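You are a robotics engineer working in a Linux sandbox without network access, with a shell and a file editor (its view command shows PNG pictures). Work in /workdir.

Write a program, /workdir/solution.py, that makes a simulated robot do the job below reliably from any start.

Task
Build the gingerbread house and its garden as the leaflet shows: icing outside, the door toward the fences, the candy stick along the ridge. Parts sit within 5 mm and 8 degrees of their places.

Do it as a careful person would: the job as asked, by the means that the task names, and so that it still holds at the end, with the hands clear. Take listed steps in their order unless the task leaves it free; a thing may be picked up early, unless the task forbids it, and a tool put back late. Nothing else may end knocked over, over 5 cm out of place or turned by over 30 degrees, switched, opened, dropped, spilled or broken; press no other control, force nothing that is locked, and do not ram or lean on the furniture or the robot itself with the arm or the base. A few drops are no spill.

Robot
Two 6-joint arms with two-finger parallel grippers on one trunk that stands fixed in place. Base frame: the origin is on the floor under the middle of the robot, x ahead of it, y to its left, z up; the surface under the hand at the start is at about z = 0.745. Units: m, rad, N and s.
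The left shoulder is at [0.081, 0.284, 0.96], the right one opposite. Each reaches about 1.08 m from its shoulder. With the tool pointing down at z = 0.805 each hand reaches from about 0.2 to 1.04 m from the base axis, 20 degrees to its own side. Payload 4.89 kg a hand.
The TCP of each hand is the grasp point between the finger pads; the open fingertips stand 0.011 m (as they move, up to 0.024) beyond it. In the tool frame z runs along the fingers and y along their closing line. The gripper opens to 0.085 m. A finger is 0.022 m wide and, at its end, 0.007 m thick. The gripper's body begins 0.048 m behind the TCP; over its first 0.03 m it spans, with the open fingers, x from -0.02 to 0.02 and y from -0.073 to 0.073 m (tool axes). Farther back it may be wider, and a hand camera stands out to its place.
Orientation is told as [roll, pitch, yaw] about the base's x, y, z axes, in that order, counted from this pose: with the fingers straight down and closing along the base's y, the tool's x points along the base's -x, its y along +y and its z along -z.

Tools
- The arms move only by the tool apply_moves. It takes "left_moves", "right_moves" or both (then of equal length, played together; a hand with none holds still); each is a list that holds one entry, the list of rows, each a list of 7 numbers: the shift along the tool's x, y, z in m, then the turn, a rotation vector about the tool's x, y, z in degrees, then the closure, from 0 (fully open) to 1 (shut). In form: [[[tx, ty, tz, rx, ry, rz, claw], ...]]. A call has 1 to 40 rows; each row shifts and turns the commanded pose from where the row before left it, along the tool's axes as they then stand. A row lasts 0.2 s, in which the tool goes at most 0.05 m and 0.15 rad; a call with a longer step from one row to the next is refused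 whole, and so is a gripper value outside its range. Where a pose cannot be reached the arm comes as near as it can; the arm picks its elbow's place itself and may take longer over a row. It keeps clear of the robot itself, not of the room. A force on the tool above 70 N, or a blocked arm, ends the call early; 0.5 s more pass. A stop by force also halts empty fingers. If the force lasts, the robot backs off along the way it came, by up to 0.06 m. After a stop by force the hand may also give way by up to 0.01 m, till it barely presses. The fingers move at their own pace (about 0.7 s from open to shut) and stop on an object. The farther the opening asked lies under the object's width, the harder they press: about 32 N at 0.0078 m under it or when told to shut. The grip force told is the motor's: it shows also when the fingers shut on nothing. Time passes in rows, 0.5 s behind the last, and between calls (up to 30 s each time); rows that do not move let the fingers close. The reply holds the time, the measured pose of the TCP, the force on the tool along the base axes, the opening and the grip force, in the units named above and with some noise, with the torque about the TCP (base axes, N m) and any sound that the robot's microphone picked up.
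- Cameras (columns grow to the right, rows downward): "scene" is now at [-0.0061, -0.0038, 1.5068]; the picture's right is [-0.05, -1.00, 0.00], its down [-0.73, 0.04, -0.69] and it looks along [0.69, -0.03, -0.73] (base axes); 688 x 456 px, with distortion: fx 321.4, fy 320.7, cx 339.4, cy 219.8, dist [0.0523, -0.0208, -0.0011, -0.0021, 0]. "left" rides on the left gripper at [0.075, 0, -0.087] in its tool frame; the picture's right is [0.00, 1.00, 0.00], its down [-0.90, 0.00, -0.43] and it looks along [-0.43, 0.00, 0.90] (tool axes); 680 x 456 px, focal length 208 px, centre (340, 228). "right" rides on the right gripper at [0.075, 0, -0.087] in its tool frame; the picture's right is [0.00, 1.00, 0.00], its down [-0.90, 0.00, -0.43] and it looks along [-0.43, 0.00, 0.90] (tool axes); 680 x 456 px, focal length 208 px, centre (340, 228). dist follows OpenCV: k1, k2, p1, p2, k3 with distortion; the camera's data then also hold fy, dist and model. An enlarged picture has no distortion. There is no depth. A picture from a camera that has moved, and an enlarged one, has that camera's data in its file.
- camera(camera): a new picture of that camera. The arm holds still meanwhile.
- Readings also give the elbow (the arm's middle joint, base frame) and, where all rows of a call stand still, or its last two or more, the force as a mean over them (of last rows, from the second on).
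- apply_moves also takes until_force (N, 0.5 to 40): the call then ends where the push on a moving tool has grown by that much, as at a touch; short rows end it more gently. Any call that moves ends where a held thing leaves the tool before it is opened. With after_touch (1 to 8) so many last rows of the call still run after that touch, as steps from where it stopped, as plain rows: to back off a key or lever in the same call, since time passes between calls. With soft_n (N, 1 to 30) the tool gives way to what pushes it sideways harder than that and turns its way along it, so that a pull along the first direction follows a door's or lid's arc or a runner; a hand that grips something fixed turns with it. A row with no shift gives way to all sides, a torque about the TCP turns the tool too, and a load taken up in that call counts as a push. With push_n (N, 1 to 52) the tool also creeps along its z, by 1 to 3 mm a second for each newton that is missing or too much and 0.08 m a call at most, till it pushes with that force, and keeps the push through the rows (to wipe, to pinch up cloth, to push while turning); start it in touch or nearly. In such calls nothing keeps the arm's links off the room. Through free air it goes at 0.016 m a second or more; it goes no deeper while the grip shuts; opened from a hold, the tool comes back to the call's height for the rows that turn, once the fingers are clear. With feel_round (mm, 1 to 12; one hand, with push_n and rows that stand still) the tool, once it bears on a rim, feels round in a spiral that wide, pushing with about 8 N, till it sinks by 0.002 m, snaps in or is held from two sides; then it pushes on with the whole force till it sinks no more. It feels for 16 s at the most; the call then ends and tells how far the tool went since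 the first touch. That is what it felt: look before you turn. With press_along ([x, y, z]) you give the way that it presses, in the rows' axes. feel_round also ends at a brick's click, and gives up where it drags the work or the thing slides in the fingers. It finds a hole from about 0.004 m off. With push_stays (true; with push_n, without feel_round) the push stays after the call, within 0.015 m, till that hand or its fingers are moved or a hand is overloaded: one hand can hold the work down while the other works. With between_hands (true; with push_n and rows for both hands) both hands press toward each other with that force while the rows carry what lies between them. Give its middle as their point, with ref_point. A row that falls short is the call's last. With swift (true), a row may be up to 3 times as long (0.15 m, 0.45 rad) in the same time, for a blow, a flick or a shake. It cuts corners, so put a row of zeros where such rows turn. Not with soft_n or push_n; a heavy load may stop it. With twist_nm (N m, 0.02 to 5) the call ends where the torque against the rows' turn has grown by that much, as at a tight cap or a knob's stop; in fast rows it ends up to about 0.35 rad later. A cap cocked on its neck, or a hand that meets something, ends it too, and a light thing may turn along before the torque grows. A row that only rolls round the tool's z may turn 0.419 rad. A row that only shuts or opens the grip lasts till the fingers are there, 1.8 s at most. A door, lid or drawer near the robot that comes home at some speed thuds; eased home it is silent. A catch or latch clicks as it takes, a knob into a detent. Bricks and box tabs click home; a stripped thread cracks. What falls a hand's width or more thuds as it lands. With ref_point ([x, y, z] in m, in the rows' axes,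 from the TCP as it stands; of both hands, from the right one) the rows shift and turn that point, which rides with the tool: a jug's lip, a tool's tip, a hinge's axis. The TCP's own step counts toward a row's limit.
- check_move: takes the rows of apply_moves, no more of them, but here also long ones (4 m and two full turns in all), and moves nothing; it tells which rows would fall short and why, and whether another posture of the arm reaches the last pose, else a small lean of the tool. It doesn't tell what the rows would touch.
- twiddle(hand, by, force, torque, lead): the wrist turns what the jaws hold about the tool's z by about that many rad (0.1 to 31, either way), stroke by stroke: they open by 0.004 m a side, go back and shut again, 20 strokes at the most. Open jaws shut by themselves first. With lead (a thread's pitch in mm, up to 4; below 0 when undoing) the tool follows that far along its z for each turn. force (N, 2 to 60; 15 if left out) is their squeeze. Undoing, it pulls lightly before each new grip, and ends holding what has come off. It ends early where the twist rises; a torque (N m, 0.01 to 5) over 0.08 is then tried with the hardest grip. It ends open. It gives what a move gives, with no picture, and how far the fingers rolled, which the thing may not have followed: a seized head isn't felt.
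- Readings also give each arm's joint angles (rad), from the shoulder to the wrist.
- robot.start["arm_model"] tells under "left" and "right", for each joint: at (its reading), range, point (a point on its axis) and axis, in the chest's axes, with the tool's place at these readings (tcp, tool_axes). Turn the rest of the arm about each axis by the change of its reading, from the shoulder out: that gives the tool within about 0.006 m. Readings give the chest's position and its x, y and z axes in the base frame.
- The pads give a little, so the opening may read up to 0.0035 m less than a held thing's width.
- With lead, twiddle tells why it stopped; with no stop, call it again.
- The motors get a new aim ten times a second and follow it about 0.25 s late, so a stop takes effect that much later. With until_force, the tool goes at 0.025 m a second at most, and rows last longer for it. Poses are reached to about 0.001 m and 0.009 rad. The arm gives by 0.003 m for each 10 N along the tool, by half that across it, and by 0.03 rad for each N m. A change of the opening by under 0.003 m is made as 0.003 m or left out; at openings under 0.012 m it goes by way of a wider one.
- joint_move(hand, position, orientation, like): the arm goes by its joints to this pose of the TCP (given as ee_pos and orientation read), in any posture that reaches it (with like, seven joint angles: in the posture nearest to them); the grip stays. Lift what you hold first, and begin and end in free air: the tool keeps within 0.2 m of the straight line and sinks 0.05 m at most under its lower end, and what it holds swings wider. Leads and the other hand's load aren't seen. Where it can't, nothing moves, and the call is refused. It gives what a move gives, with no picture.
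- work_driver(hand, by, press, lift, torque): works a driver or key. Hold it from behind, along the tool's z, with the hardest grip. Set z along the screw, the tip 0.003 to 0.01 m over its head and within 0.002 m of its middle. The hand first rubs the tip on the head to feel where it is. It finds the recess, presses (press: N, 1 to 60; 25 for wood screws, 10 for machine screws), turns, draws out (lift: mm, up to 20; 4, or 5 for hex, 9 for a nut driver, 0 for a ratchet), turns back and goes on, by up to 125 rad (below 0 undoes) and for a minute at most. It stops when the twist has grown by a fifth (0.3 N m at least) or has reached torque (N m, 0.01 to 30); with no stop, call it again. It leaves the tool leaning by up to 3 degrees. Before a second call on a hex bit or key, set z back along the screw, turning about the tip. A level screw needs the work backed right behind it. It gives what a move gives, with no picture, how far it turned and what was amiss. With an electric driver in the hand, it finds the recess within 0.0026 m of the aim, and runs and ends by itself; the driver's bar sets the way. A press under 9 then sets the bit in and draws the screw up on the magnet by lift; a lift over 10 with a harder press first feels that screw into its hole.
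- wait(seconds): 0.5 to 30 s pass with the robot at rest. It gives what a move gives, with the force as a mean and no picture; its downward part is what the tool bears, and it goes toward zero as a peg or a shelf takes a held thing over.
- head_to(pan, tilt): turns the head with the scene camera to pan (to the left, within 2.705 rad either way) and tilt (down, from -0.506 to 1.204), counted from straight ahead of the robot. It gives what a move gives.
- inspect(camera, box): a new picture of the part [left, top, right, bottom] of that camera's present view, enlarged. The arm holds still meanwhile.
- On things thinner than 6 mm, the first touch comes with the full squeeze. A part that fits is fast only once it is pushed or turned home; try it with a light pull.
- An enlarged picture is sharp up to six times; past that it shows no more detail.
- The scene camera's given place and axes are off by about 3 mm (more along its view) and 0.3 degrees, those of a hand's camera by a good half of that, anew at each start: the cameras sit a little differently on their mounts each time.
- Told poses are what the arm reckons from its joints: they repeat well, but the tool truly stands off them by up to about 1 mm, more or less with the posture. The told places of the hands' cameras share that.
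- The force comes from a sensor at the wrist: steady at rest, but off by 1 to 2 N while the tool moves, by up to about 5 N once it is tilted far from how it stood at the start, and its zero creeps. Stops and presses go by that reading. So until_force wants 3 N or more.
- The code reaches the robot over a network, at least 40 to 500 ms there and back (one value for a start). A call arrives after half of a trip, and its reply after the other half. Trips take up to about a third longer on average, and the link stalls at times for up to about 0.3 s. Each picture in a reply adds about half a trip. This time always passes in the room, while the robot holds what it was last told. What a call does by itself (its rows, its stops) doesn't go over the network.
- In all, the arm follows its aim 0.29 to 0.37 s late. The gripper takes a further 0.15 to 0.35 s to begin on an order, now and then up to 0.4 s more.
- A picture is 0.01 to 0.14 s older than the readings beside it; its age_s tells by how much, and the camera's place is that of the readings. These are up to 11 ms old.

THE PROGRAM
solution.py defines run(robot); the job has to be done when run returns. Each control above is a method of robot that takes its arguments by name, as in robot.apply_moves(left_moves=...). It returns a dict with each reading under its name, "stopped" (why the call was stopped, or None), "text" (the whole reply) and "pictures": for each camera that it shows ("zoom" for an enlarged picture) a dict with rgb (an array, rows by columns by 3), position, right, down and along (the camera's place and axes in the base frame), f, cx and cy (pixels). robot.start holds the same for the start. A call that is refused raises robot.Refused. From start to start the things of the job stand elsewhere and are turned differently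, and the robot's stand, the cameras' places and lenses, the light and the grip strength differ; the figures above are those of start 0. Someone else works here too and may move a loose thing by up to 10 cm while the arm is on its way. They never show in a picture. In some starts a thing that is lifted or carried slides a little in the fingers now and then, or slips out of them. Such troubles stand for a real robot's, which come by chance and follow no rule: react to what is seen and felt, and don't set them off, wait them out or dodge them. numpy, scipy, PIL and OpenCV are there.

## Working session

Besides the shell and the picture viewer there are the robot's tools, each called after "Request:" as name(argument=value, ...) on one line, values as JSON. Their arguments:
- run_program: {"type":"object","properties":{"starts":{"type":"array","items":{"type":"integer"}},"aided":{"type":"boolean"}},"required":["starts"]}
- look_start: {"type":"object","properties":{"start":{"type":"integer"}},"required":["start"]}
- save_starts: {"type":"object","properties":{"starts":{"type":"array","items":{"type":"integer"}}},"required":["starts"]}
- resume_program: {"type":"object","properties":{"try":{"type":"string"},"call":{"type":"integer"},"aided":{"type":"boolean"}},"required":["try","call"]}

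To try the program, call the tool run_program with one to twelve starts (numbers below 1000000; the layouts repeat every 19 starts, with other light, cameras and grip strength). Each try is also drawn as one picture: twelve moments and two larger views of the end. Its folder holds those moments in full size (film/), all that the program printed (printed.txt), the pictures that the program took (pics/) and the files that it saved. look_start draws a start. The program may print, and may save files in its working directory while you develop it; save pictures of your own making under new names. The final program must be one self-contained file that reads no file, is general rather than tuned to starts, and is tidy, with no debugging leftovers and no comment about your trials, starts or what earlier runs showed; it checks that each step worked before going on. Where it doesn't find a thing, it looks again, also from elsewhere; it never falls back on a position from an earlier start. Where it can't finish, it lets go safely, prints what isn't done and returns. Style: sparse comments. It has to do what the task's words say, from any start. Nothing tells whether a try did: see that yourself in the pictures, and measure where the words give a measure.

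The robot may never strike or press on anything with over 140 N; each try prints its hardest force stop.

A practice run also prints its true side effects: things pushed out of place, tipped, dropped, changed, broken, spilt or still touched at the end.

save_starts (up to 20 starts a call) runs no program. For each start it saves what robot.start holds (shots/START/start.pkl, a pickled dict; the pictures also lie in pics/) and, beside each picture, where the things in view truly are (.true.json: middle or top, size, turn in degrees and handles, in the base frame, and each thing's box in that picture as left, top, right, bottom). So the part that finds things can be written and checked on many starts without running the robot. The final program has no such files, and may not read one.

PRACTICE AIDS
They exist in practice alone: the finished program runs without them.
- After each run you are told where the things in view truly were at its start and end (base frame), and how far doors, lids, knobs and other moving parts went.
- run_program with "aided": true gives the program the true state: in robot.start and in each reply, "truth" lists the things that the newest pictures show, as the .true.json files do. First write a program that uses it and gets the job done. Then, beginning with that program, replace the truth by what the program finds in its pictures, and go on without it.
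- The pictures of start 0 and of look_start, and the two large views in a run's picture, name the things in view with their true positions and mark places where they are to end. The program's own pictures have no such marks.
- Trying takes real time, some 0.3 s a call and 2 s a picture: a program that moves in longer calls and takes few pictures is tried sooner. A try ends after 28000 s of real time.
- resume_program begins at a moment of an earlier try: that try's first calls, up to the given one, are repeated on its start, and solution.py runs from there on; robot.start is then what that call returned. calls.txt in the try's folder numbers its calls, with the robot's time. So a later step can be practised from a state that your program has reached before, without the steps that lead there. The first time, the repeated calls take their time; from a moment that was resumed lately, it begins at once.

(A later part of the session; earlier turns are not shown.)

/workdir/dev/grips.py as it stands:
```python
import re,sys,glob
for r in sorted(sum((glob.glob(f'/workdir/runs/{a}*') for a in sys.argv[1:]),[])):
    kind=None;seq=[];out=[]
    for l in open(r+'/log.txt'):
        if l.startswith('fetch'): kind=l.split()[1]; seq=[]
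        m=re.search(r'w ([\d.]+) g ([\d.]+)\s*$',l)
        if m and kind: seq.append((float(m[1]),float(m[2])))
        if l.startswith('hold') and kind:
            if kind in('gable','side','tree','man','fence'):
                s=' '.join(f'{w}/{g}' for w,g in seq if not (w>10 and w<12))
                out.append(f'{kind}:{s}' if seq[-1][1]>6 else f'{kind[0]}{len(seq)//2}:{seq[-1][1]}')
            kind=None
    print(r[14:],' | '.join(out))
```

Request:
run_program(starts=[135,119,120,121,122,123,124,125])

```text
start 135: the program ran to its end; ended at 889 s after 542 calls; force stops 0; side effects: none; picture: runs/036_start135/film.png
truly, at the start (base frame, m): slotted house base middle [0.733, -0.051, 0.753], turned -90.0 degrees; door gable middle [0.685, 0.295, 0.802], turned -90.0 degrees; window gable middle [0.75, 0.295, 0.802], turned -90.0 degrees; gingerbread side middle [0.62, 0.295, 0.778], turned -90.0 degrees; gingerbread side middle [0.555, 0.295, 0.778], turned -90.0 degrees; gingerbread tree middle [0.75, 0.16, 0.79], turned -90.0 degrees; gingerbread tree middle [0.685, 0.16, 0.79], turned -90.0 degrees; red lollipop middle [0.555, 0.205, 0.78], turned -90.0 degrees; red lollipop middle [0.706, 0.086, 0.756], turned -59.0 degrees; gingerbread man middle [0.62, 0.16, 0.784], turned -90.0 degrees; gingerbread fence middle [0.6, -0.286, 0.769], turned -97.0 degrees; gingerbread fence middle [0.587, -0.39, 0.769], turned -97.0 degrees; gingerbread roof middle [0.736, -0.285, 0.761], turned -97.0 degrees; gingerbread roof middle [0.723, -0.389, 0.761], turned -97.0 degrees; candy stick middle [0.714, -0.464, 0.765], turned -97.0 degrees; gable board middle [0.65, 0.245, 0.753], turned -90.0 degrees
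truly, at the end (base frame, m): slotted house base middle [0.733, -0.051, 0.753], turned -90.0 degrees; door gable middle [0.721, -0.051, 0.8], turned -90.0 degrees; window gable middle [0.816, -0.051, 0.8], turned 90.0 degrees; gingerbread side middle [0.768, -0.093, 0.776], turned 0.0 degrees; gingerbread side middle [0.769, -0.01, 0.776], turned -180.0 degrees; gingerbread tree middle [0.768, 0.044, 0.788], turned -90.0 degrees; gingerbread tree middle [0.768, -0.147, 0.788], turned -90.0 degrees; red lollipop middle [0.683, -0.156, 0.778], turned 120.0 degrees; red lollipop middle [0.684, 0.054, 0.778], turned -168.0 degrees; gingerbread man middle [0.683, -0.093, 0.782], turned -90.0 degrees; gingerbread fence middle [0.647, -0.113, 0.767], turned -90.0 degrees; gingerbread fence middle [0.647, 0.011, 0.767], turned -90.0 degrees; gingerbread roof middle [0.77, -0.085, 0.833], turned -90.0 degrees; gingerbread roof middle [0.77, -0.017, 0.833], turned -90.0 degrees; candy stick middle [0.768, -0.051, 0.858], turned 90.0 degrees; roof board middle [0.682, -0.357, 0.755], turned -97.0 degrees

start 119: the program ran to its end; ended at 963 s after 576 calls; force stops 0; side effects: none; picture: runs/036_start119/film.png
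truly, at the start (base frame, m): slotted house base middle [0.623, 0.012, 0.753], turned 177.0 degrees; door gable middle [0.706, 0.41, 0.802], turned -87.0 degrees; window gable middle [0.771, 0.413, 0.802], turned -87.0 degrees; gingerbread side middle [0.641, 0.407, 0.778], turned -87.0 degrees; gingerbread side middle [0.576, 0.404, 0.778], turned -87.0 degrees; gingerbread tree middle [0.777, 0.278, 0.79], turned -87.0 degrees; gingerbread tree middle [0.712, 0.275, 0.79], turned -87.0 degrees; red lollipop middle [0.674, 0.173, 0.756], turned -154.0 degrees; red lollipop middle [0.515, 0.209, 0.756], turned 85.0 degrees; gingerbread man middle [0.647, 0.272, 0.784], turned -87.0 degrees; gingerbread fence middle [0.573, -0.213, 0.769], turned -83.0 degrees; gingerbread fence middle [0.585, -0.317, 0.769], turned -83.0 degrees; gingerbread roof middle [0.705, -0.18, 0.761], turned -83.0 degrees; gingerbread roof middle [0.717, -0.284, 0.761], turned -83.0 degrees; candy stick middle [0.725, -0.359, 0.765], turned -83.0 degrees; gable board middle [0.673, 0.358, 0.753], turned -87.0 degrees
truly, at the end (base frame, m): slotted house base middle [0.623, 0.012, 0.753], turned 177.0 degrees; door gable middle [0.624, 0.025, 0.8], turned 177.0 degrees; window gable middle [0.619, -0.071, 0.8], turned -3.0 degrees; gingerbread side middle [0.579, -0.02, 0.776], turned -93.0 degrees; gingerbread side middle [0.662, -0.025, 0.776], turned 87.0 degrees; gingerbread tree middle [0.716, -0.028, 0.788], turned 177.0 degrees; gingerbread tree middle [0.525, -0.017, 0.788], turned 177.0 degrees; red lollipop middle [0.523, 0.07, 0.778], turned 132.0 degrees; red lollipop middle [0.731, 0.056, 0.778], turned 70.0 degrees; gingerbread man middle [0.584, 0.065, 0.782], turned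 177.0 degrees; gingerbread fence middle [0.69, 0.095, 0.767], turned 176.0 degrees; gingerbread fence middle [0.567, 0.102, 0.767], turned 176.0 degrees; gingerbread roof middle [0.587, -0.022, 0.833], turned -3.0 degrees; gingerbread roof middle [0.655, -0.027, 0.833], turned 177.0 degrees; candy stick middle [0.621, -0.023, 0.858], turned 177.0 degrees; gable board middle [0.673, 0.358, 0.753], turned -87.0 degrees
Looking again: a lollipop is not where it was.
Looking again: a lollipop slipped out of the fingers.

start 120: the program ran to its end; ended at 991 s after 587 calls; force stops 0; side effects: none; picture: runs/036_start120/film.png
truly, at the start (base frame, m): slotted house base middle [0.753, -0.065, 0.753], turned -92.0 degrees; door gable middle [0.705, 0.316, 0.802], turned -87.0 degrees; window gable middle [0.77, 0.319, 0.802], turned -87.0 degrees; gingerbread side middle [0.64, 0.313, 0.778], turned -87.0 degrees; gingerbread side middle [0.575, 0.31, 0.778], turned -87.0 degrees; gingerbread tree middle [0.777, 0.184, 0.79], turned -87.0 degrees; gingerbread tree middle [0.712, 0.181, 0.79], turned -87.0 degrees; red lollipop middle [0.57, 0.183, 0.764], turned -126.0 degrees; red lollipop middle [0.687, 0.157, 0.762], turned -148.0 degrees; gingerbread man middle [0.647, 0.178, 0.784], turned -87.0 degrees; gingerbread fence middle [0.544, -0.301, 0.769], turned -86.0 degrees; gingerbread fence middle [0.551, -0.405, 0.769], turned -86.0 degrees; gingerbread roof middle [0.661, -0.289, 0.761], turned -87.0 degrees; gingerbread roof middle [0.685, -0.378, 0.761], turned -86.0 degrees; candy stick middle [0.69, -0.454, 0.765], turned -86.0 degrees; gable board middle [0.673, 0.264, 0.753], turned -87.0 degrees
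truly, at the end (base frame, m): slotted house base middle [0.753, -0.065, 0.753], turned -92.0 degrees; door gable middle [0.74, -0.065, 0.8], turned -92.0 degrees; window gable middle [0.836, -0.067, 0.8], turned 89.0 degrees; gingerbread side middle [0.787, -0.108, 0.776], turned -1.0 degrees; gingerbread side middle [0.79, -0.024, 0.776], turned 179.0 degrees; gingerbread tree middle [0.791, 0.031, 0.788], turned -92.0 degrees; gingerbread tree middle [0.786, -0.162, 0.788], turned -92.0 degrees; red lollipop middle [0.701, -0.168, 0.778], turned -127.0 degrees; red lollipop middle [0.706, 0.041, 0.778], turned 71.0 degrees; gingerbread man middle [0.702, -0.105, 0.782], turned 88.0 degrees; gingerbread fence middle [0.665, -0.125, 0.767], turned -92.0 degrees; gingerbread fence middle [0.668, -0.001, 0.767], turned -91.0 degrees; gingerbread roof middle [0.789, -0.1, 0.833], turned -92.0 degrees; gingerbread roof middle [0.791, -0.032, 0.833], turned -92.0 degrees; candy stick middle [0.789, -0.066, 0.858], turned -92.0 degrees; roof board middle [0.638, -0.354, 0.755], turned -86.0 degrees
Looking again: there is no free way for the arm.
Looking again: the part is not in the hand as it was.

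start 121: the program ran to its end; ended at 1036 s after 616 calls; force stops 0; side effects: none; picture: runs/036_start121/film.png
truly, at the start (base frame, m): slotted house base middle [0.744, -0.119, 0.753], turned -90.0 degrees; door gable middle [0.742, 0.239, 0.802], turned -94.0 degrees; window gable middle [0.806, 0.234, 0.802], turned -94.0 degrees; gingerbread side middle [0.677, 0.244, 0.778], turned -94.0 degrees; gingerbread side middle [0.612, 0.249, 0.778], turned -94.0 degrees; gingerbread tree middle [0.796, 0.099, 0.79], turned -94.0 degrees; gingerbread tree middle [0.731, 0.104, 0.79], turned -94.0 degrees; red lollipop middle [0.605, 0.159, 0.78], turned -94.0 degrees; red lollipop middle [0.629, 0.113, 0.762], turned 4.0 degrees; gingerbread man middle [0.666, 0.109, 0.784], turned -94.0 degrees; gingerbread fence middle [0.588, -0.34, 0.769], turned -91.0 degrees; gingerbread fence middle [0.587, -0.445, 0.769], turned -91.0 degrees; gingerbread roof middle [0.723, -0.324, 0.761], turned -91.0 degrees; gingerbread roof middle [0.722, -0.429, 0.761], turned -91.0 degrees; candy stick middle [0.721, -0.505, 0.765], turned -91.0 degrees; roof board middle [0.677, -0.401, 0.755], turned -91.0 degrees
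truly, at the end (base frame, m): slotted house base middle [0.744, -0.119, 0.753], turned -90.0 degrees; door gable middle [0.731, -0.119, 0.8], turned -90.0 degrees; window gable middle [0.826, -0.118, 0.8], turned 91.0 degrees; gingerbread side middle [0.778, -0.077, 0.776], turned -180.0 degrees; gingerbread side middle [0.778, -0.16, 0.776], turned 0.0 degrees; gingerbread tree middle [0.778, -0.022, 0.788], turned -90.0 degrees; gingerbread tree middle [0.779, -0.214, 0.788], turned -90.0 degrees; red lollipop middle [0.694, -0.224, 0.778], turned -15.0 degrees; red lollipop middle [0.693, -0.014, 0.778], turned 91.0 degrees; gingerbread man middle [0.694, -0.161, 0.782], turned -90.0 degrees; gingerbread fence middle [0.657, -0.057, 0.767], turned -90.0 degrees; gingerbread fence middle [0.657, -0.18, 0.767], turned -90.0 degrees; gingerbread roof middle [0.78, -0.153, 0.833], turned -89.0 degrees; gingerbread roof middle [0.78, -0.084, 0.833], turned -89.0 degrees; candy stick middle [0.779, -0.118, 0.858], turned 91.0 degrees; roof board middle [0.677, -0.401, 0.755], turned -91.0 degrees
Looking again: a candy slipped out of the fingers.
Looking again: the part met something.
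Looking again: a lollipop slipped out of the fingers.

start 122: the program ran to its end; ended at 932 s after 566 calls; force stops 0; side effects: none; picture: runs/036_start122/film.png
truly, at the start (base frame, m): slotted house base middle [0.646, -0.031, 0.753], turned 4.0 degrees; door gable middle [0.685, 0.295, 0.802], turned -90.0 degrees; window gable middle [0.75, 0.295, 0.802], turned -90.0 degrees; gingerbread side middle [0.62, 0.295, 0.778], turned -90.0 degrees; gingerbread side middle [0.555, 0.295, 0.778], turned -90.0 degrees; gingerbread tree middle [0.75, 0.16, 0.79], turned -90.0 degrees; gingerbread tree middle [0.685, 0.16, 0.79], turned -90.0 degrees; red lollipop middle [0.656, 0.113, 0.762], turned 172.0 degrees; red lollipop middle [0.5, 0.103, 0.756], turned -140.0 degrees; gingerbread man middle [0.62, 0.16, 0.784], turned -90.0 degrees; gingerbread fence middle [0.561, -0.26, 0.769], turned -90.0 degrees; gingerbread fence middle [0.56, -0.365, 0.769], turned -90.0 degrees; gingerbread roof middle [0.696, -0.242, 0.761], turned -90.0 degrees; gingerbread roof middle [0.695, -0.347, 0.761], turned -90.0 degrees; candy stick middle [0.695, -0.423, 0.765], turned -90.0 degrees; roof board middle [0.65, -0.32, 0.755], turned -90.0 degrees
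truly, at the end (base frame, m): slotted house base middle [0.646, -0.031, 0.753], turned 4.0 degrees; door gable middle [0.647, -0.044, 0.8], turned 4.0 degrees; window gable middle [0.641, 0.051, 0.8], turned -176.0 degrees; gingerbread side middle [0.685, 0.006, 0.776], turned 94.0 degrees; gingerbread side middle [0.602, 0.001, 0.776], turned -86.0 degrees; gingerbread tree middle [0.548, -0.003, 0.788], turned 4.0 degrees; gingerbread tree middle [0.739, 0.01, 0.788], turned 4.0 degrees; red lollipop middle [0.754, -0.073, 0.778], turned -49.0 degrees; red lollipop middle [0.545, -0.089, 0.778], turned 163.0 degrees; gingerbread man middle [0.691, -0.078, 0.782], turned -176.0 degrees; gingerbread fence middle [0.714, -0.113, 0.767], turned 4.0 degrees; gingerbread fence middle [0.59, -0.122, 0.767], turned 4.0 degrees; gingerbread roof middle [0.61, 0.003, 0.833], turned 4.0 degrees; gingerbread roof middle [0.678, 0.008, 0.833], turned 4.0 degrees; candy stick middle [0.644, 0.004, 0.858], turned 4.0 degrees; roof board middle [0.65, -0.32, 0.755], turned -90.0 degrees
Looking again: a roof slipped out of the fingers.

start 123: the program ran to its end; ended at 1132 s after 559 calls; force stops 0; side effects: none; picture: runs/036_start123/film.png
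truly, at the start (base frame, m): slotted house base middle [0.756, -0.078, 0.753], turned 179.0 degrees; door gable middle [0.735, 0.245, 0.802], turned -90.0 degrees; window gable middle [0.8, 0.245, 0.802], turned -90.0 degrees; gingerbread side middle [0.67, 0.245, 0.778], turned -90.0 degrees; gingerbread side middle [0.605, 0.245, 0.778], turned -90.0 degrees; gingerbread tree middle [0.8, 0.11, 0.79], turned -90.0 degrees; gingerbread tree middle [0.735, 0.11, 0.79], turned -90.0 degrees; red lollipop middle [0.621, 0.142, 0.763], turned 115.0 degrees; red lollipop middle [0.575, 0.077, 0.762], turned 158.0 degrees; gingerbread man middle [0.67, 0.11, 0.784], turned -90.0 degrees; gingerbread fence middle [0.622, -0.313, 0.769], turned -90.0 degrees; gingerbread fence middle [0.622, -0.418, 0.769], turned -90.0 degrees; gingerbread roof middle [0.757, -0.295, 0.761], turned -90.0 degrees; gingerbread roof middle [0.757, -0.4, 0.761], turned -90.0 degrees; candy stick middle [0.756, -0.476, 0.765], turned -90.0 degrees; roof board middle [0.712, -0.373, 0.755], turned -90.0 degrees
truly, at the end (base frame, m): slotted house base middle [0.756, -0.078, 0.753], turned 179.0 degrees; door gable middle [0.756, -0.066, 0.8], turned 179.0 degrees; window gable middle [0.754, -0.161, 0.8], turned -1.0 degrees; gingerbread side middle [0.713, -0.112, 0.776], turned -92.0 degrees; gingerbread side middle [0.796, -0.115, 0.776], turned 89.0 degrees; gingerbread tree middle [0.851, -0.116, 0.788], turned 179.0 degrees; gingerbread tree middle [0.658, -0.111, 0.788], turned 179.0 degrees; red lollipop middle [0.862, -0.031, 0.778], turned 36.0 degrees; red lollipop middle [0.652, -0.026, 0.778], turned 122.0 degrees; gingerbread man middle [0.714, -0.028, 0.782], turned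 -2.0 degrees; gingerbread fence middle [0.696, 0.01, 0.767], turned 179.0 degrees; gingerbread fence middle [0.82, 0.007, 0.767], turned 179.0 degrees; gingerbread roof middle [0.721, -0.114, 0.833], turned -1.0 degrees; gingerbread roof middle [0.789, -0.116, 0.833], turned 179.0 degrees; candy stick middle [0.755, -0.114, 0.858], turned 179.0 degrees; roof board middle [0.712, -0.373, 0.755], turned -90.0 degrees

start 124: the program ran to its end; ended at 1073 s after 606 calls; force stops 0; side effects: none; picture: runs/036_start124/film.png
truly, at the start (base frame, m): slotted house base middle [0.683, -0.063, 0.753], turned -16.0 degrees; door gable middle [0.699, 0.295, 0.802], turned -88.0 degrees; window gable middle [0.764, 0.297, 0.802], turned -88.0 degrees; gingerbread side middle [0.634, 0.293, 0.778], turned -88.0 degrees; gingerbread side middle [0.569, 0.292, 0.778], turned -88.0 degrees; gingerbread tree middle [0.768, 0.162, 0.79], turned -88.0 degrees; gingerbread tree middle [0.703, 0.16, 0.79], turned -88.0 degrees; red lollipop middle [0.591, 0.148, 0.763], turned 77.0 degrees; red lollipop middle [0.671, 0.15, 0.762], turned 161.0 degrees; gingerbread man middle [0.638, 0.158, 0.784], turned -88.0 degrees; gingerbread fence middle [0.56, -0.285, 0.769], turned -90.0 degrees; gingerbread fence middle [0.56, -0.39, 0.769], turned -90.0 degrees; gingerbread roof middle [0.695, -0.267, 0.761], turned -90.0 degrees; gingerbread roof middle [0.695, -0.372, 0.761], turned -90.0 degrees; candy stick middle [0.695, -0.448, 0.765], turned -90.0 degrees; roof board middle [0.65, -0.345, 0.755], turned -90.0 degrees
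truly, at the end (base frame, m): slotted house base middle [0.683, -0.063, 0.753], turned -16.0 degrees; door gable middle [0.679, -0.075, 0.8], turned -17.0 degrees; window gable middle [0.706, 0.016, 0.8], turned 164.0 degrees; gingerbread side middle [0.732, -0.041, 0.776], turned 74.0 degrees; gingerbread side middle [0.653, -0.018, 0.776], turned -106.0 degrees; gingerbread tree middle [0.6, -0.003, 0.788], turned -16.0 degrees; gingerbread tree middle [0.785, -0.056, 0.788], turned -16.0 degrees; red lollipop middle [0.568, -0.081, 0.778], turned 160.0 degrees; red lollipop middle [0.769, -0.14, 0.778], turned 168.0 degrees; gingerbread man middle [0.709, -0.123, 0.782], turned 164.0 degrees; gingerbread fence middle [0.718, -0.164, 0.767], turned -16.0 degrees; gingerbread fence middle [0.599, -0.129, 0.767], turned -16.0 degrees; gingerbread roof middle [0.661, -0.018, 0.833], turned -16.0 degrees; gingerbread roof middle [0.726, -0.037, 0.833], turned 164.0 degrees; candy stick middle [0.693, -0.029, 0.858], turned -16.0 degrees; roof board middle [0.65, -0.345, 0.755], turned -90.0 degrees
Looking again: there is no room for the fingers.

start 125: the program ran to its end; ended at 1013 s after 538 calls; force stops 0; side effects: none; picture: runs/036_start125/film.png
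truly, at the start (base frame, m): slotted house base middle [0.643, -0.058, 0.753], turned 172.0 degrees; door gable middle [0.714, 0.286, 0.802], turned -88.0 degrees; window gable middle [0.779, 0.288, 0.802], turned -88.0 degrees; gingerbread side middle [0.649, 0.284, 0.778], turned -88.0 degrees; gingerbread side middle [0.584, 0.282, 0.778], turned -88.0 degrees; gingerbread tree middle [0.783, 0.154, 0.79], turned -88.0 degrees; gingerbread tree middle [0.718, 0.151, 0.79], turned -88.0 degrees; red lollipop middle [0.569, 0.075, 0.756], turned 102.0 degrees; red lollipop middle [0.589, 0.132, 0.78], turned -88.0 degrees; gingerbread man middle [0.653, 0.149, 0.784], turned -88.0 degrees; gingerbread fence middle [0.594, -0.291, 0.769], turned -92.0 degrees; gingerbread fence middle [0.59, -0.396, 0.769], turned -92.0 degrees; gingerbread roof middle [0.729, -0.277, 0.761], turned -92.0 degrees; gingerbread roof middle [0.726, -0.382, 0.761], turned -92.0 degrees; candy stick middle [0.723, -0.458, 0.765], turned -92.0 degrees; gable board middle [0.68, 0.235, 0.753], turned -88.0 degrees
truly, at the end (base frame, m): slotted house base middle [0.643, -0.058, 0.753], turned 172.0 degrees; door gable middle [0.645, -0.046, 0.8], turned 172.0 degrees; window gable middle [0.631, -0.14, 0.8], turned -8.0 degrees; gingerbread side middle [0.679, -0.099, 0.776], turned 82.0 degrees; gingerbread side middle [0.596, -0.087, 0.776], turned -98.0 degrees; gingerbread tree middle [0.543, -0.079, 0.788], turned 172.0 degrees; gingerbread tree middle [0.732, -0.106, 0.788], turned 172.0 degrees; red lollipop middle [0.753, -0.023, 0.778], turned -100.0 degrees; red lollipop middle [0.546, 0.006, 0.778], turned 172.0 degrees; gingerbread man middle [0.607, -0.003, 0.782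], turned -8.0 degrees; gingerbread fence middle [0.594, 0.036, 0.767], turned 172.0 degrees; gingerbread fence middle [0.716, 0.019, 0.767], turned 172.0 degrees; gingerbread roof middle [0.672, -0.099, 0.833], turned 172.0 degrees; gingerbread roof middle [0.604, -0.089, 0.833], turned -8.0 degrees; candy stick middle [0.638, -0.093, 0.858], turned 172.0 degrees; roof board middle [0.682, -0.354, 0.755], turned -92.0 degrees
```

View /workdir/runs/036_start120/film.png

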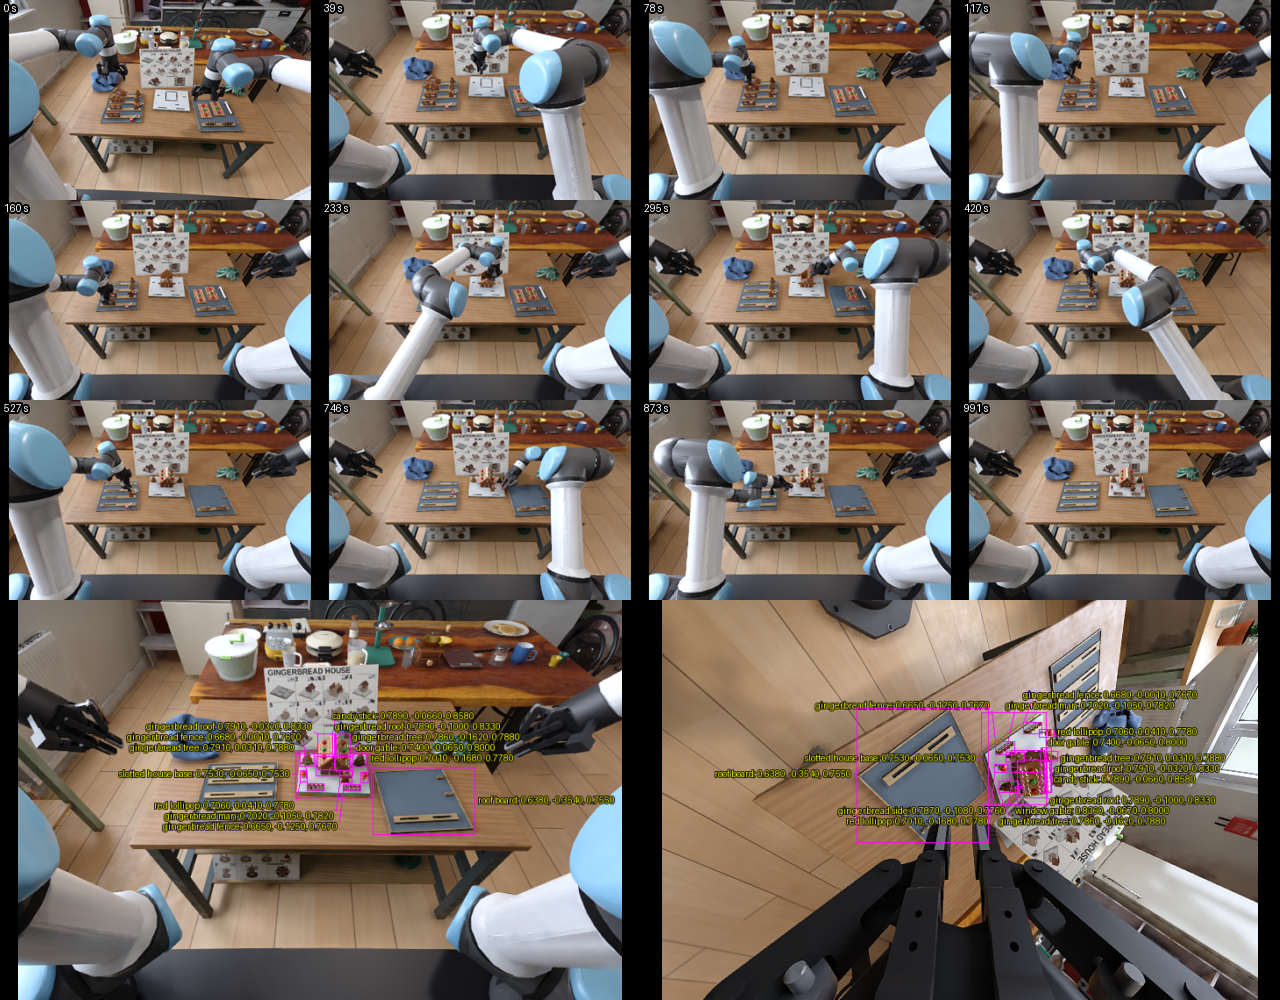

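```bash
cd /workdir; python3 dev/grips.py 036 | tail -20 | cut -c1-250; for s in 119 120 121 124; do echo == $s; grep -n -E "PLAN|TROUBLE|SLID|rethink" runs/036_start$s/log.txt | grep -B3 -A2 TROUBLE | cut -c1-185; done; grep -h END runs/036*/log.txt
```

```text
036_start119 g6:2.7 | g2:2.6 | s2:2.9 | s2:2.4 | t3:3.2 | t2:2.4 | m3:3.5 | f1:3.2 | f1:2.3
036_start120 g1:3.1 | g2:3.1 | s2:2.7 | s2:2.8 | t4:3.6 | t2:3.4 | m2:3.4 | f1:1.9 | f3:2.5
036_start121 g4:2.0 | g3:2.4 | s3:1.9 | s3:1.8 | t2:1.9 | t4:2.0 | m4:2.4 | f3:2.1 | f4:2.2
036_start122 g5:1.8 | g3:2.7 | s2:2.3 | s2:2.5 | t1:3.4 | t2:1.7 | m3:2.1 | f3:2.5 | f1:1.8
036_start123 g2:3.7 | g2:2.2 | s2:2.3 | s2:2.2 | t2:2.3 | t9:2.3 | m3:2.6 | f3:3.0 | f2:2.7
036_start124 g2:2.2 | g3:2.5 | s3:1.8 | s3:2.2 | t3:2.2 | t4:2.0 | m2:1.8 | f1:1.7 | f4:2.4
036_start125 g2:2.6 | g3:3.2 | s2:1.9 | s3:2.1 | t2:1.9 | t4:2.4 | m3:2.4 | f2:2.8 | f2:1.9
036_start135 g1:1.7 | g3:1.9 | s3:1.9 | s3:3.3 | t5:2.1 | t2:2.6 | m3:3.1 | f3:2.4 | f3:3.1
== 119
485:PLAN tree left 0.0 [0. 0. 70.25 0. 180. 0. ] 0.024 0.016 to FINAL [-96. 35. -2. 0. 0. 0.] lean [0, 0]
536:PLAN man left 3.0 [3.69 0. 68.77 -0. -165. -0. ] 0.024 0.011 to FINAL [42. -50. -2. 0. 0. 0.] lean [15, 15]
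581:PLAN lollipop left 8.5 [-18.05 0.23 53.57 0.79 125. -0.41] 0.034 0.03 to FINAL [105. -50. -2. 0. 0. 105.] lean [39, 55]
588:TROUBLE a lollipop is not where it was
636:PLAN lollipop left 8.6 [-18.06 -0.08 53.57 -0.28 125. 0.14] 0.034 0.03 to FINAL [105. -50. -2. -0. -0. -135.] lean [38, 55]
686:sight lollipop [21.38 0.15 -10.12 0.18 -13.79 0.18] 0.55 0.72 SLID 
690:TROUBLE a lollipop slipped out of the fingers
732:PLAN lollipop right 15.0 [-22.22 3.49 40.52 92.59 -7.22 145.34] 0.027 0.028 to rest [70. -112.25 15.31 -73.72 73.61 66.28] lean [21, 21]
766:PLAN lollipop left 8.1 [-18.06 -0.03 53.57 -0.11 125. 0.06] 0.034 0.03 to FINAL [-105. -50. -2. 0. 0. 135.] lean [42, 55]
== 120
467:PLAN tree left 0.0 [0. 0. 70.25 0. 180. 0. ] 0.024 0.016 to FINAL [-96. 35. -2. 0. 0. 0.] lean [0, 0]
519:PLAN man left 2.7 [-3.69 0. 68.77 0. 165. 0. ] 0.024 0.011 to FINAL [42. -50. -2. 0. 0. 180.] lean [15, 15]
562:PLAN lollipop left 14.3 [-22.19 3.72 40.52 92.31 -7.69 144.89] 0.034 0.028 to rest [70. -112.25 15.31 -73.41 74.08 66.71] lean [20, 21]
580:TROUBLE there is no free way for the arm
617:PLAN lollipop left 11.4 [-23.29 4.24 39.3 92.66 -12.83 146.47] 0.034 0.028 to rest [-70. -14.28 23.18 81.67 79.74 -60.09] lean [21, 13]
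643:PLAN lollipop right 8.2 [-18.05 0.39 53.57 1.34 124.99 -0.7 ] 0.034 0.03 to FINAL [105. -50. -2. -0. -0. -135.] lean [44, 55]
689:PLAN lollipop left 16.1 [-21.38 -1.71 40.94 89.91 24.58 140.96] 0.032 0.03 to rest [70. 50.72 23.18 81.1 80.59 -60.73] lean [23, 11]
707:sight lollipop [10.45 0.36 0.89 0.29 -12.17 0.05] 0.5 0.78 SLID 
713:sight lollipop [9.14 -0.18 0.42 -0.28 -10.08 0.07] 0.49 0.54 SLID high
718:TROUBLE the part is not in the hand as it was
764:PLAN lollipop left 9.6 [-18.06 0.05 53.57 0.17 125. -0.09] 0.034 0.03 to FINAL [-105. -50. -2. 0. 0. 30.] lean [40, 55]
799:PLAN fence right 0.0 [0. 0. 43.25 0. 180. 0. ] 0.024 0.016 to FINAL [-62. -87. -2. 0. 0. 0.] lean [0, 0]
== 121
372:PLAN roof right 1.7 [0. 0. 32.97 127.28 127.28 0. ] 0.028 0.023 to FINAL [26.87 36.5 74.13 68.88 0. 166.3 ] lean [0, 45]
405:PLAN roof right 2.2 [0. 0. 32.97 127.28 -127.28 -0. ] 0.028 0.023 to FINAL [-26.87 36.5 74.13 -68.88 0. 166.3 ] lean [0, 45]
441:PLAN candy right 0.4 [0. 0. 21.3 127.28 127.28 0. ] 0.024 0.02 to FINAL [0. 35. 107.5 0. 0. 0. ] lean [0, 0]
460:TROUBLE a candy slipped out of the fingers
511:PLAN candy right 1.7 [0. 6. 21.3 127.28 -127.28 -0. ] 0.024 0.02 to FINAL [0. 35. 107.5 0. 0. 180. ] lean [1, 0]
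529:sight candy [0.21 -7.09 0.61 0.16 0.02 -0.25] 0.74 0.71 SLID 
--
647:PLAN man right 3.2 [3.69 0. 68.77 -0. -165. -0. ] 0.024 0.011 to FINAL [42. -50. -2. 0. 0. 0.] lean [15, 15]
695:PLAN lollipop right 4.0 [0. 0. 62.11 0. 180. 0. ] 0.034 0.03 to FINAL [105. -50. -2. 0. 0. 75.] lean [1, 0]
732:PLAN lollipop left 16.8 [-21.4 3.28 50.13 121.24 28.67 77.51] 0.032 0.03 to rest [70. -47.25 15.31 -73.93 73.29 65.99] lean [27, 30]
761:TROUBLE the part met something
764:TROUBLE a lollipop slipped out of the fingers
810:PLAN lollipop left 8.0 [-18.05 0.58 53.57 2.02 124.99 -1.05] 0.034 0.03 to FINAL [-105. -50. -2. 0. 0. 105.] lean [42, 55]
845:PLAN fence right 0.0 [0. 0. 43.25 0. 180. 0. ] 0.024 0.016 to FINAL [-62. -87. -2. 0. 0. 0.] lean [0, 0]
== 124
558:PLAN man right 3.2 [-3.69 0. 68.77 178.46 0. 23.49] 0.024 0.011 to FINAL [42. -50. -2. 0. 0. 180.] lean [15, 15]
602:PLAN lollipop left 8.1 [-18.05 0.21 53.57 0.72 125. -0.37] 0.034 0.03 to FINAL [-105. -50. -2. 0. 0. 90.] lean [40, 55]
644:PLAN lollipop left 16.2 [-22.15 3.93 40.52 92.05 -8.11 144.49] 0.027 0.028 to rest [70. -14.28 23.18 81.5 79.99 -60.28] lean [25, 12]
651:TROUBLE there is no room for the fingers
689:PLAN lollipop left 18.4 [-21.3 3.86 41.87 36.11 61.85 21.72] 0.032 0.03 to rest [97.66 -37. 23.18 -108.68 57.87 82.7 ] lean [23, 16]
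726:PLAN lollipop left 14.2 [-21.91 0.53 50.28 146.79 -1.78 102.78] 0.034 0.028 to rest [70. -12.75 15.31 74.38 72.59 -65.36] lean [25, 26]
END real 2246 cpu 137
END real 2386 cpu 193
END real 2426 cpu 151
END real 2362 cpu 132
END real 2519 cpu 113
END real 2746 cpu 156
END real 2527 cpu 138
END real 2240 cpu 135
```

```bash
cd /workdir; f(){ sed -n $2p runs/036_start$1/log.txt | grep -v -E "board|  try|^still|^slot" | cut -c1-170; echo; }; f 119 650,692; f 120 562,581; f 120 700,718; f 121 735,765; ls runs/036_start120/*survey* | tail -1; ls runs/036_start119/*sight_loll* runs/036_start120/*sight_loll* runs/036_start121/*sight_loll* | cut -d/ -f2,3 | cut -c10-17 | tr '\n' ' '
```

```text
sight lollipop [-0.09 0.3 -0.06 0.25 0.01 0.01] 0.66 0.76  
    #418 707.6 l [508.4 55.9 820.5] F [0.5 1.4 -0.6] w 19.2 g 16.7 {'until_force': 6}  
sight lollipop [0.06 0. 0.34 -0.06 -0.04 0. ] 0.57 0.74  
    #422 710.2 l [508. 56.7 816.4] F [0.36 1.46 -0.59] w 19.2 g 16.9 {'until_force': 4}  
over (0, 0) [0.28 0.48 14.24 -0.12 -0.3 0.1 ]
    #423 711.8 l [508.1 56.1 813.8] F [0.7 1.4 -0.6] w 19.2 g 17.2 {'until_force': 3} stopped in row 5 (left hand): TOUCH 
sight lollipop [0.11 -0.17 0.15 -0.22 -0.07 0. ] 0.57 0.74  
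    #427 713.9 l [508.2 56.2 820.3] F [0.7 1.4 -0.8] w 19.2 g 17.1   
    #428 714.9 l [508.2 56.1 820.3] F [0.7 1.3 -1. ] w 19.2 g 17.1 {'until_force': 5}  
    #429 716.5 l [508.3 55.3 815.9] F [0.46 1.3 -0.64] w 19.2 g 17.0 {'until_force': 4}  
over (0, 0) [-0.61 -0.34 13.87 -0.08 0.06 0.07]
    #430 717.9 l [508.8 56.7 814. ] F [0.2 1.6 -0.5] w 19.2 g 16.6 {'until_force': 3} stopped in row 4 (left hand): TOUCH 
sight lollipop [0.13 0.25 -0.1 0.2 -0.04 -0. ] 0.56 0.75  
    #434 720.0 l [508.9 56.5 820.5] F [0.5 1.2 -0.8] w 19.2 g 16.3   
    #435 721.8 l [508.8 56.4 816.7] F [0.56 1.33 -0.92] w 19.2 g 16.5 {'until_force': 4}  
over (1, 0) [0.7 0.15 14.75 0.13 0.02 0.18]
    #436 723.3 l [508.8 55.9 814.4] F [-2.2 -0.2 1.1] w 15.2 g 3.5 {'until_force': 3} stopped in row 4 (left hand): TOUCH 
sight lollipop [21.38 0.15 -10.12 0.18 -13.79 0.18] 0.55 0.72 SLID 
    #440 725.4 l [509.1 55.8 819.4] F [-0.6 1.3 -0.4] w 14.0 g 0.3  stopped in row 2 (left hand): the held thing left the tool 
    #441 727.6 l [508.7 55.9 939.7] F [0.4 1.7 -1.1] w 13.6 g 0.0   
    #443 730.1 l [508.7 55.9 939.6] F [0.34 1.41 -0.91] w 29.6 g 0.1   
TROUBLE a lollipop slipped out of the fingers
    #444 734.7 l [490.6 441. 1099.7] F [-1.4 -0.6 1. ] w 29.6 g 0.0   

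PLAN lollipop left 14.3 [-22.19 3.72 40.52 92.31 -7.69 144.89] 0.034 0.028 to rest [70. -112.25 15.31 -73.41 74.08 66.71] lean [20, 21]
    #365 599.9 l [554.6 184.4 915.2] F [1.9 -0.7 -0.9] w 33.9 g 0.0   
fetch lollipop [593.65 166.91 765.75 -113.87 36.01 102.59] 0.84 0.84 183
    #369 605.8 l [554.2 184.6 812.5] F [0.9 -0.2 -0.1] w 33.9 g 0.0 {'until_force': 6}  
fetch lollipop [593.54 166.93 766.02 -114.17 36.15 102.26] 0.77 0.82 145
    #373 608.8 l [555.8 187.3 791. ] F [1.34 -0.4 0.29] w 33.9 g 0.1 {'until_force': 5}  
    #374 611.3 l [556. 188.5 783.1] F [1.49 -1.14 -0.39] w 33.9 g 0.0 {'until_force': 4}  
    #375 613.3 l [556.7 188. 784.9] F [1.72 1.01 3.12] w 19.6 g 19.0   
hold [0.01 -0.13 1.44 -0.04 -0.35 0.36]
    #376 614.8 l [555.9 188.2 799.4] F [0.8 -0.6 -1. ] w 19.6 g 19.0   
    #377 621.2 l [606.2 194.6 817.6] F [1.2 -1.5 0. ] w 19.6 g 18.3   
sight lollipop [-0.39 -2.8 0.82 -3.81 0.34 0.14] 0.73 0.83  
TROUBLE there is no free way for the arm
    #381 631.1 l [631.7 374.5 901.6] F [1. -2.3 -0.2] w 19.6 g 18.5   

hold [0.2 0.21 -0.18 0.2 -0.3 0.39]
    #458 791.1 l [680.9 167.9 798.2] F [2. 1.6 -0.1] w 22.1 g 14.8   
    #459 794.5 l [681.5 194. 815.8] F [0.9 -0.8 0.2] w 22.1 g 13.8   
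sight lollipop [10.45 0.36 0.89 0.29 -12.17 0.05] 0.5 0.78 SLID 
    #463 797.5 l [681.3 193.8 920. ] F [1.2 -0.5 0.3] w 22.1 g 14.0   
sight lollipop [9.14 -0.18 0.42 -0.28 -10.08 0.07] 0.49 0.54 SLID high
    #467 808.2 l [599.9 331.5 827.7] F [1.3 0.2 0.7] w 22.1 g 13.8 {'until_force': 4}  
    #468 812.2 l [600.3 331.5 784.2] F [1.6 -0.1 1.5] w 22.1 g 14.3 {'until_force': 3} stopped in row 15 (left hand): TOUCH 
    #469 813.4 l [600.3 331.5 784.2] F [1.85 -0.19 0.83] w 30.8 g 0.0   
    #470 815.7 l [600.5 331.2 844.1] F [0.6 0. -0.2] w 30.8 g 0.0   
TROUBLE the part is not in the hand as it was

fetch lollipop [628.38 140.53 763.91 68.52 73.02 -66.16] 0.81 0.85 154
    #476 827.6 l [634. 89.8 811.2] F [-1.5 0.2 0.3] w 31.5 g 0.1 {'until_force': 6}  
fetch lollipop [628.28 140.42 764.18 68.9 73.39 -65.94] 0.86 0.84 120
    #480 830.8 l [633.8 89.4 789.7] F [-1.11 -0.21 0.19] w 31.5 g 0.1 {'until_force': 5}  
    #481 833.2 l [634.8 89.6 783.3] F [-1.4 -0.18 0.29] w 31.5 g 0.0 {'until_force': 4}  
    #482 834.8 l [634.9 89.6 783.2] F [-1.4 -0.09 0.3 ] w 23.1 g 10.0   
hold [-0. 0.37 0.39 0.74 -0.22 0.05]
    #483 836.6 l [634.6 89.6 799.1] F [-1.3 -0.3 -0.4] w 23.1 g 10.2   
    #484 845.5 l [689.5 121.5 815.4] F [1.4 -1.4 -0.9] w 23.1 g 10.1   
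    #485 847.7 l [701.8 123.7 814.3] F [1.6 -1.8 -1.2] w 23.1 g 10.2   
sight lollipop [0.75 -0.77 -0.07 -1.04 -0.85 -0.6 ] 0.77 0.82  
    #489 850.8 l [702.4 124.9 797.2] F [1.4 -1.2 -0.9] w 23.1 g 10.4 {'until_force': 6}  
sight lollipop [0.2 -0.48 0.11 -0.33 -0.15 -0.1 ] 0.73 0.8  
    #493 853.0 l [703.2 124.6 796.9] F [1.5 -1.5 -1.6] w 23.1 g 9.9 {'until_force': 5}  
    #494 854.3 l [703.2 123.7 790.7] F [1.43 -1.47 -0.64] w 18.9 g 0.8 {'until_force': 4} stopped in row 5 (left hand): the held thing left the tool 
laid [-7.73 -0.78 -0.65 -0.03 0.16 0.14]
TROUBLE the part met something
    #495 858.6 l [640.3 419.8 918.8] F [1.7 -1.6 -1.2] w 18.3 g 0.1   
    #497 861.0 l [640.3 419.7 918.6] F [1.72 -1.55 -1.42] w 30.3 g 0.0   
TROUBLE a lollipop slipped out of the fingers
    #498 866.9 l [489.8 440.3 1100. ] F [1.6 -0.3 -2.1] w 30.3 g 0.1   

runs/036_start120/s587_survey.jpg
119/s417 119/s421 119/s426 119/s433 119/s439 119/s466 119/s470 119/s495 119/s499 120/s380 120/s392 120/s396 120/s426 120/s430 120/s435 120/s462 120/s466 120/s498 120/s502 121/s458 121/s462 121/s488 121/s492 121/s525 121/s529 
```

```bash
cd /workdir; python3 - <<'E'
import cv2,numpy as np,glob
ims=[]
for s in (120,135):
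    fs=sorted(glob.glob(f'runs/036_start{s}/s*_placed_fence.jpg'))[-1]
    a=cv2.imread(fs)[:456,680:]; 
    f2=sorted(glob.glob(f'runs/036_start{s}/s*_placed_man.jpg'))[-1]
    b=cv2.imread(f2)
    ims.append(np.hstack([a,b[:456,680:],b[456:,:680]]))
cv2.imwrite('v/a.png',np.vstack(ims))
E
```

```text
(no output)
```

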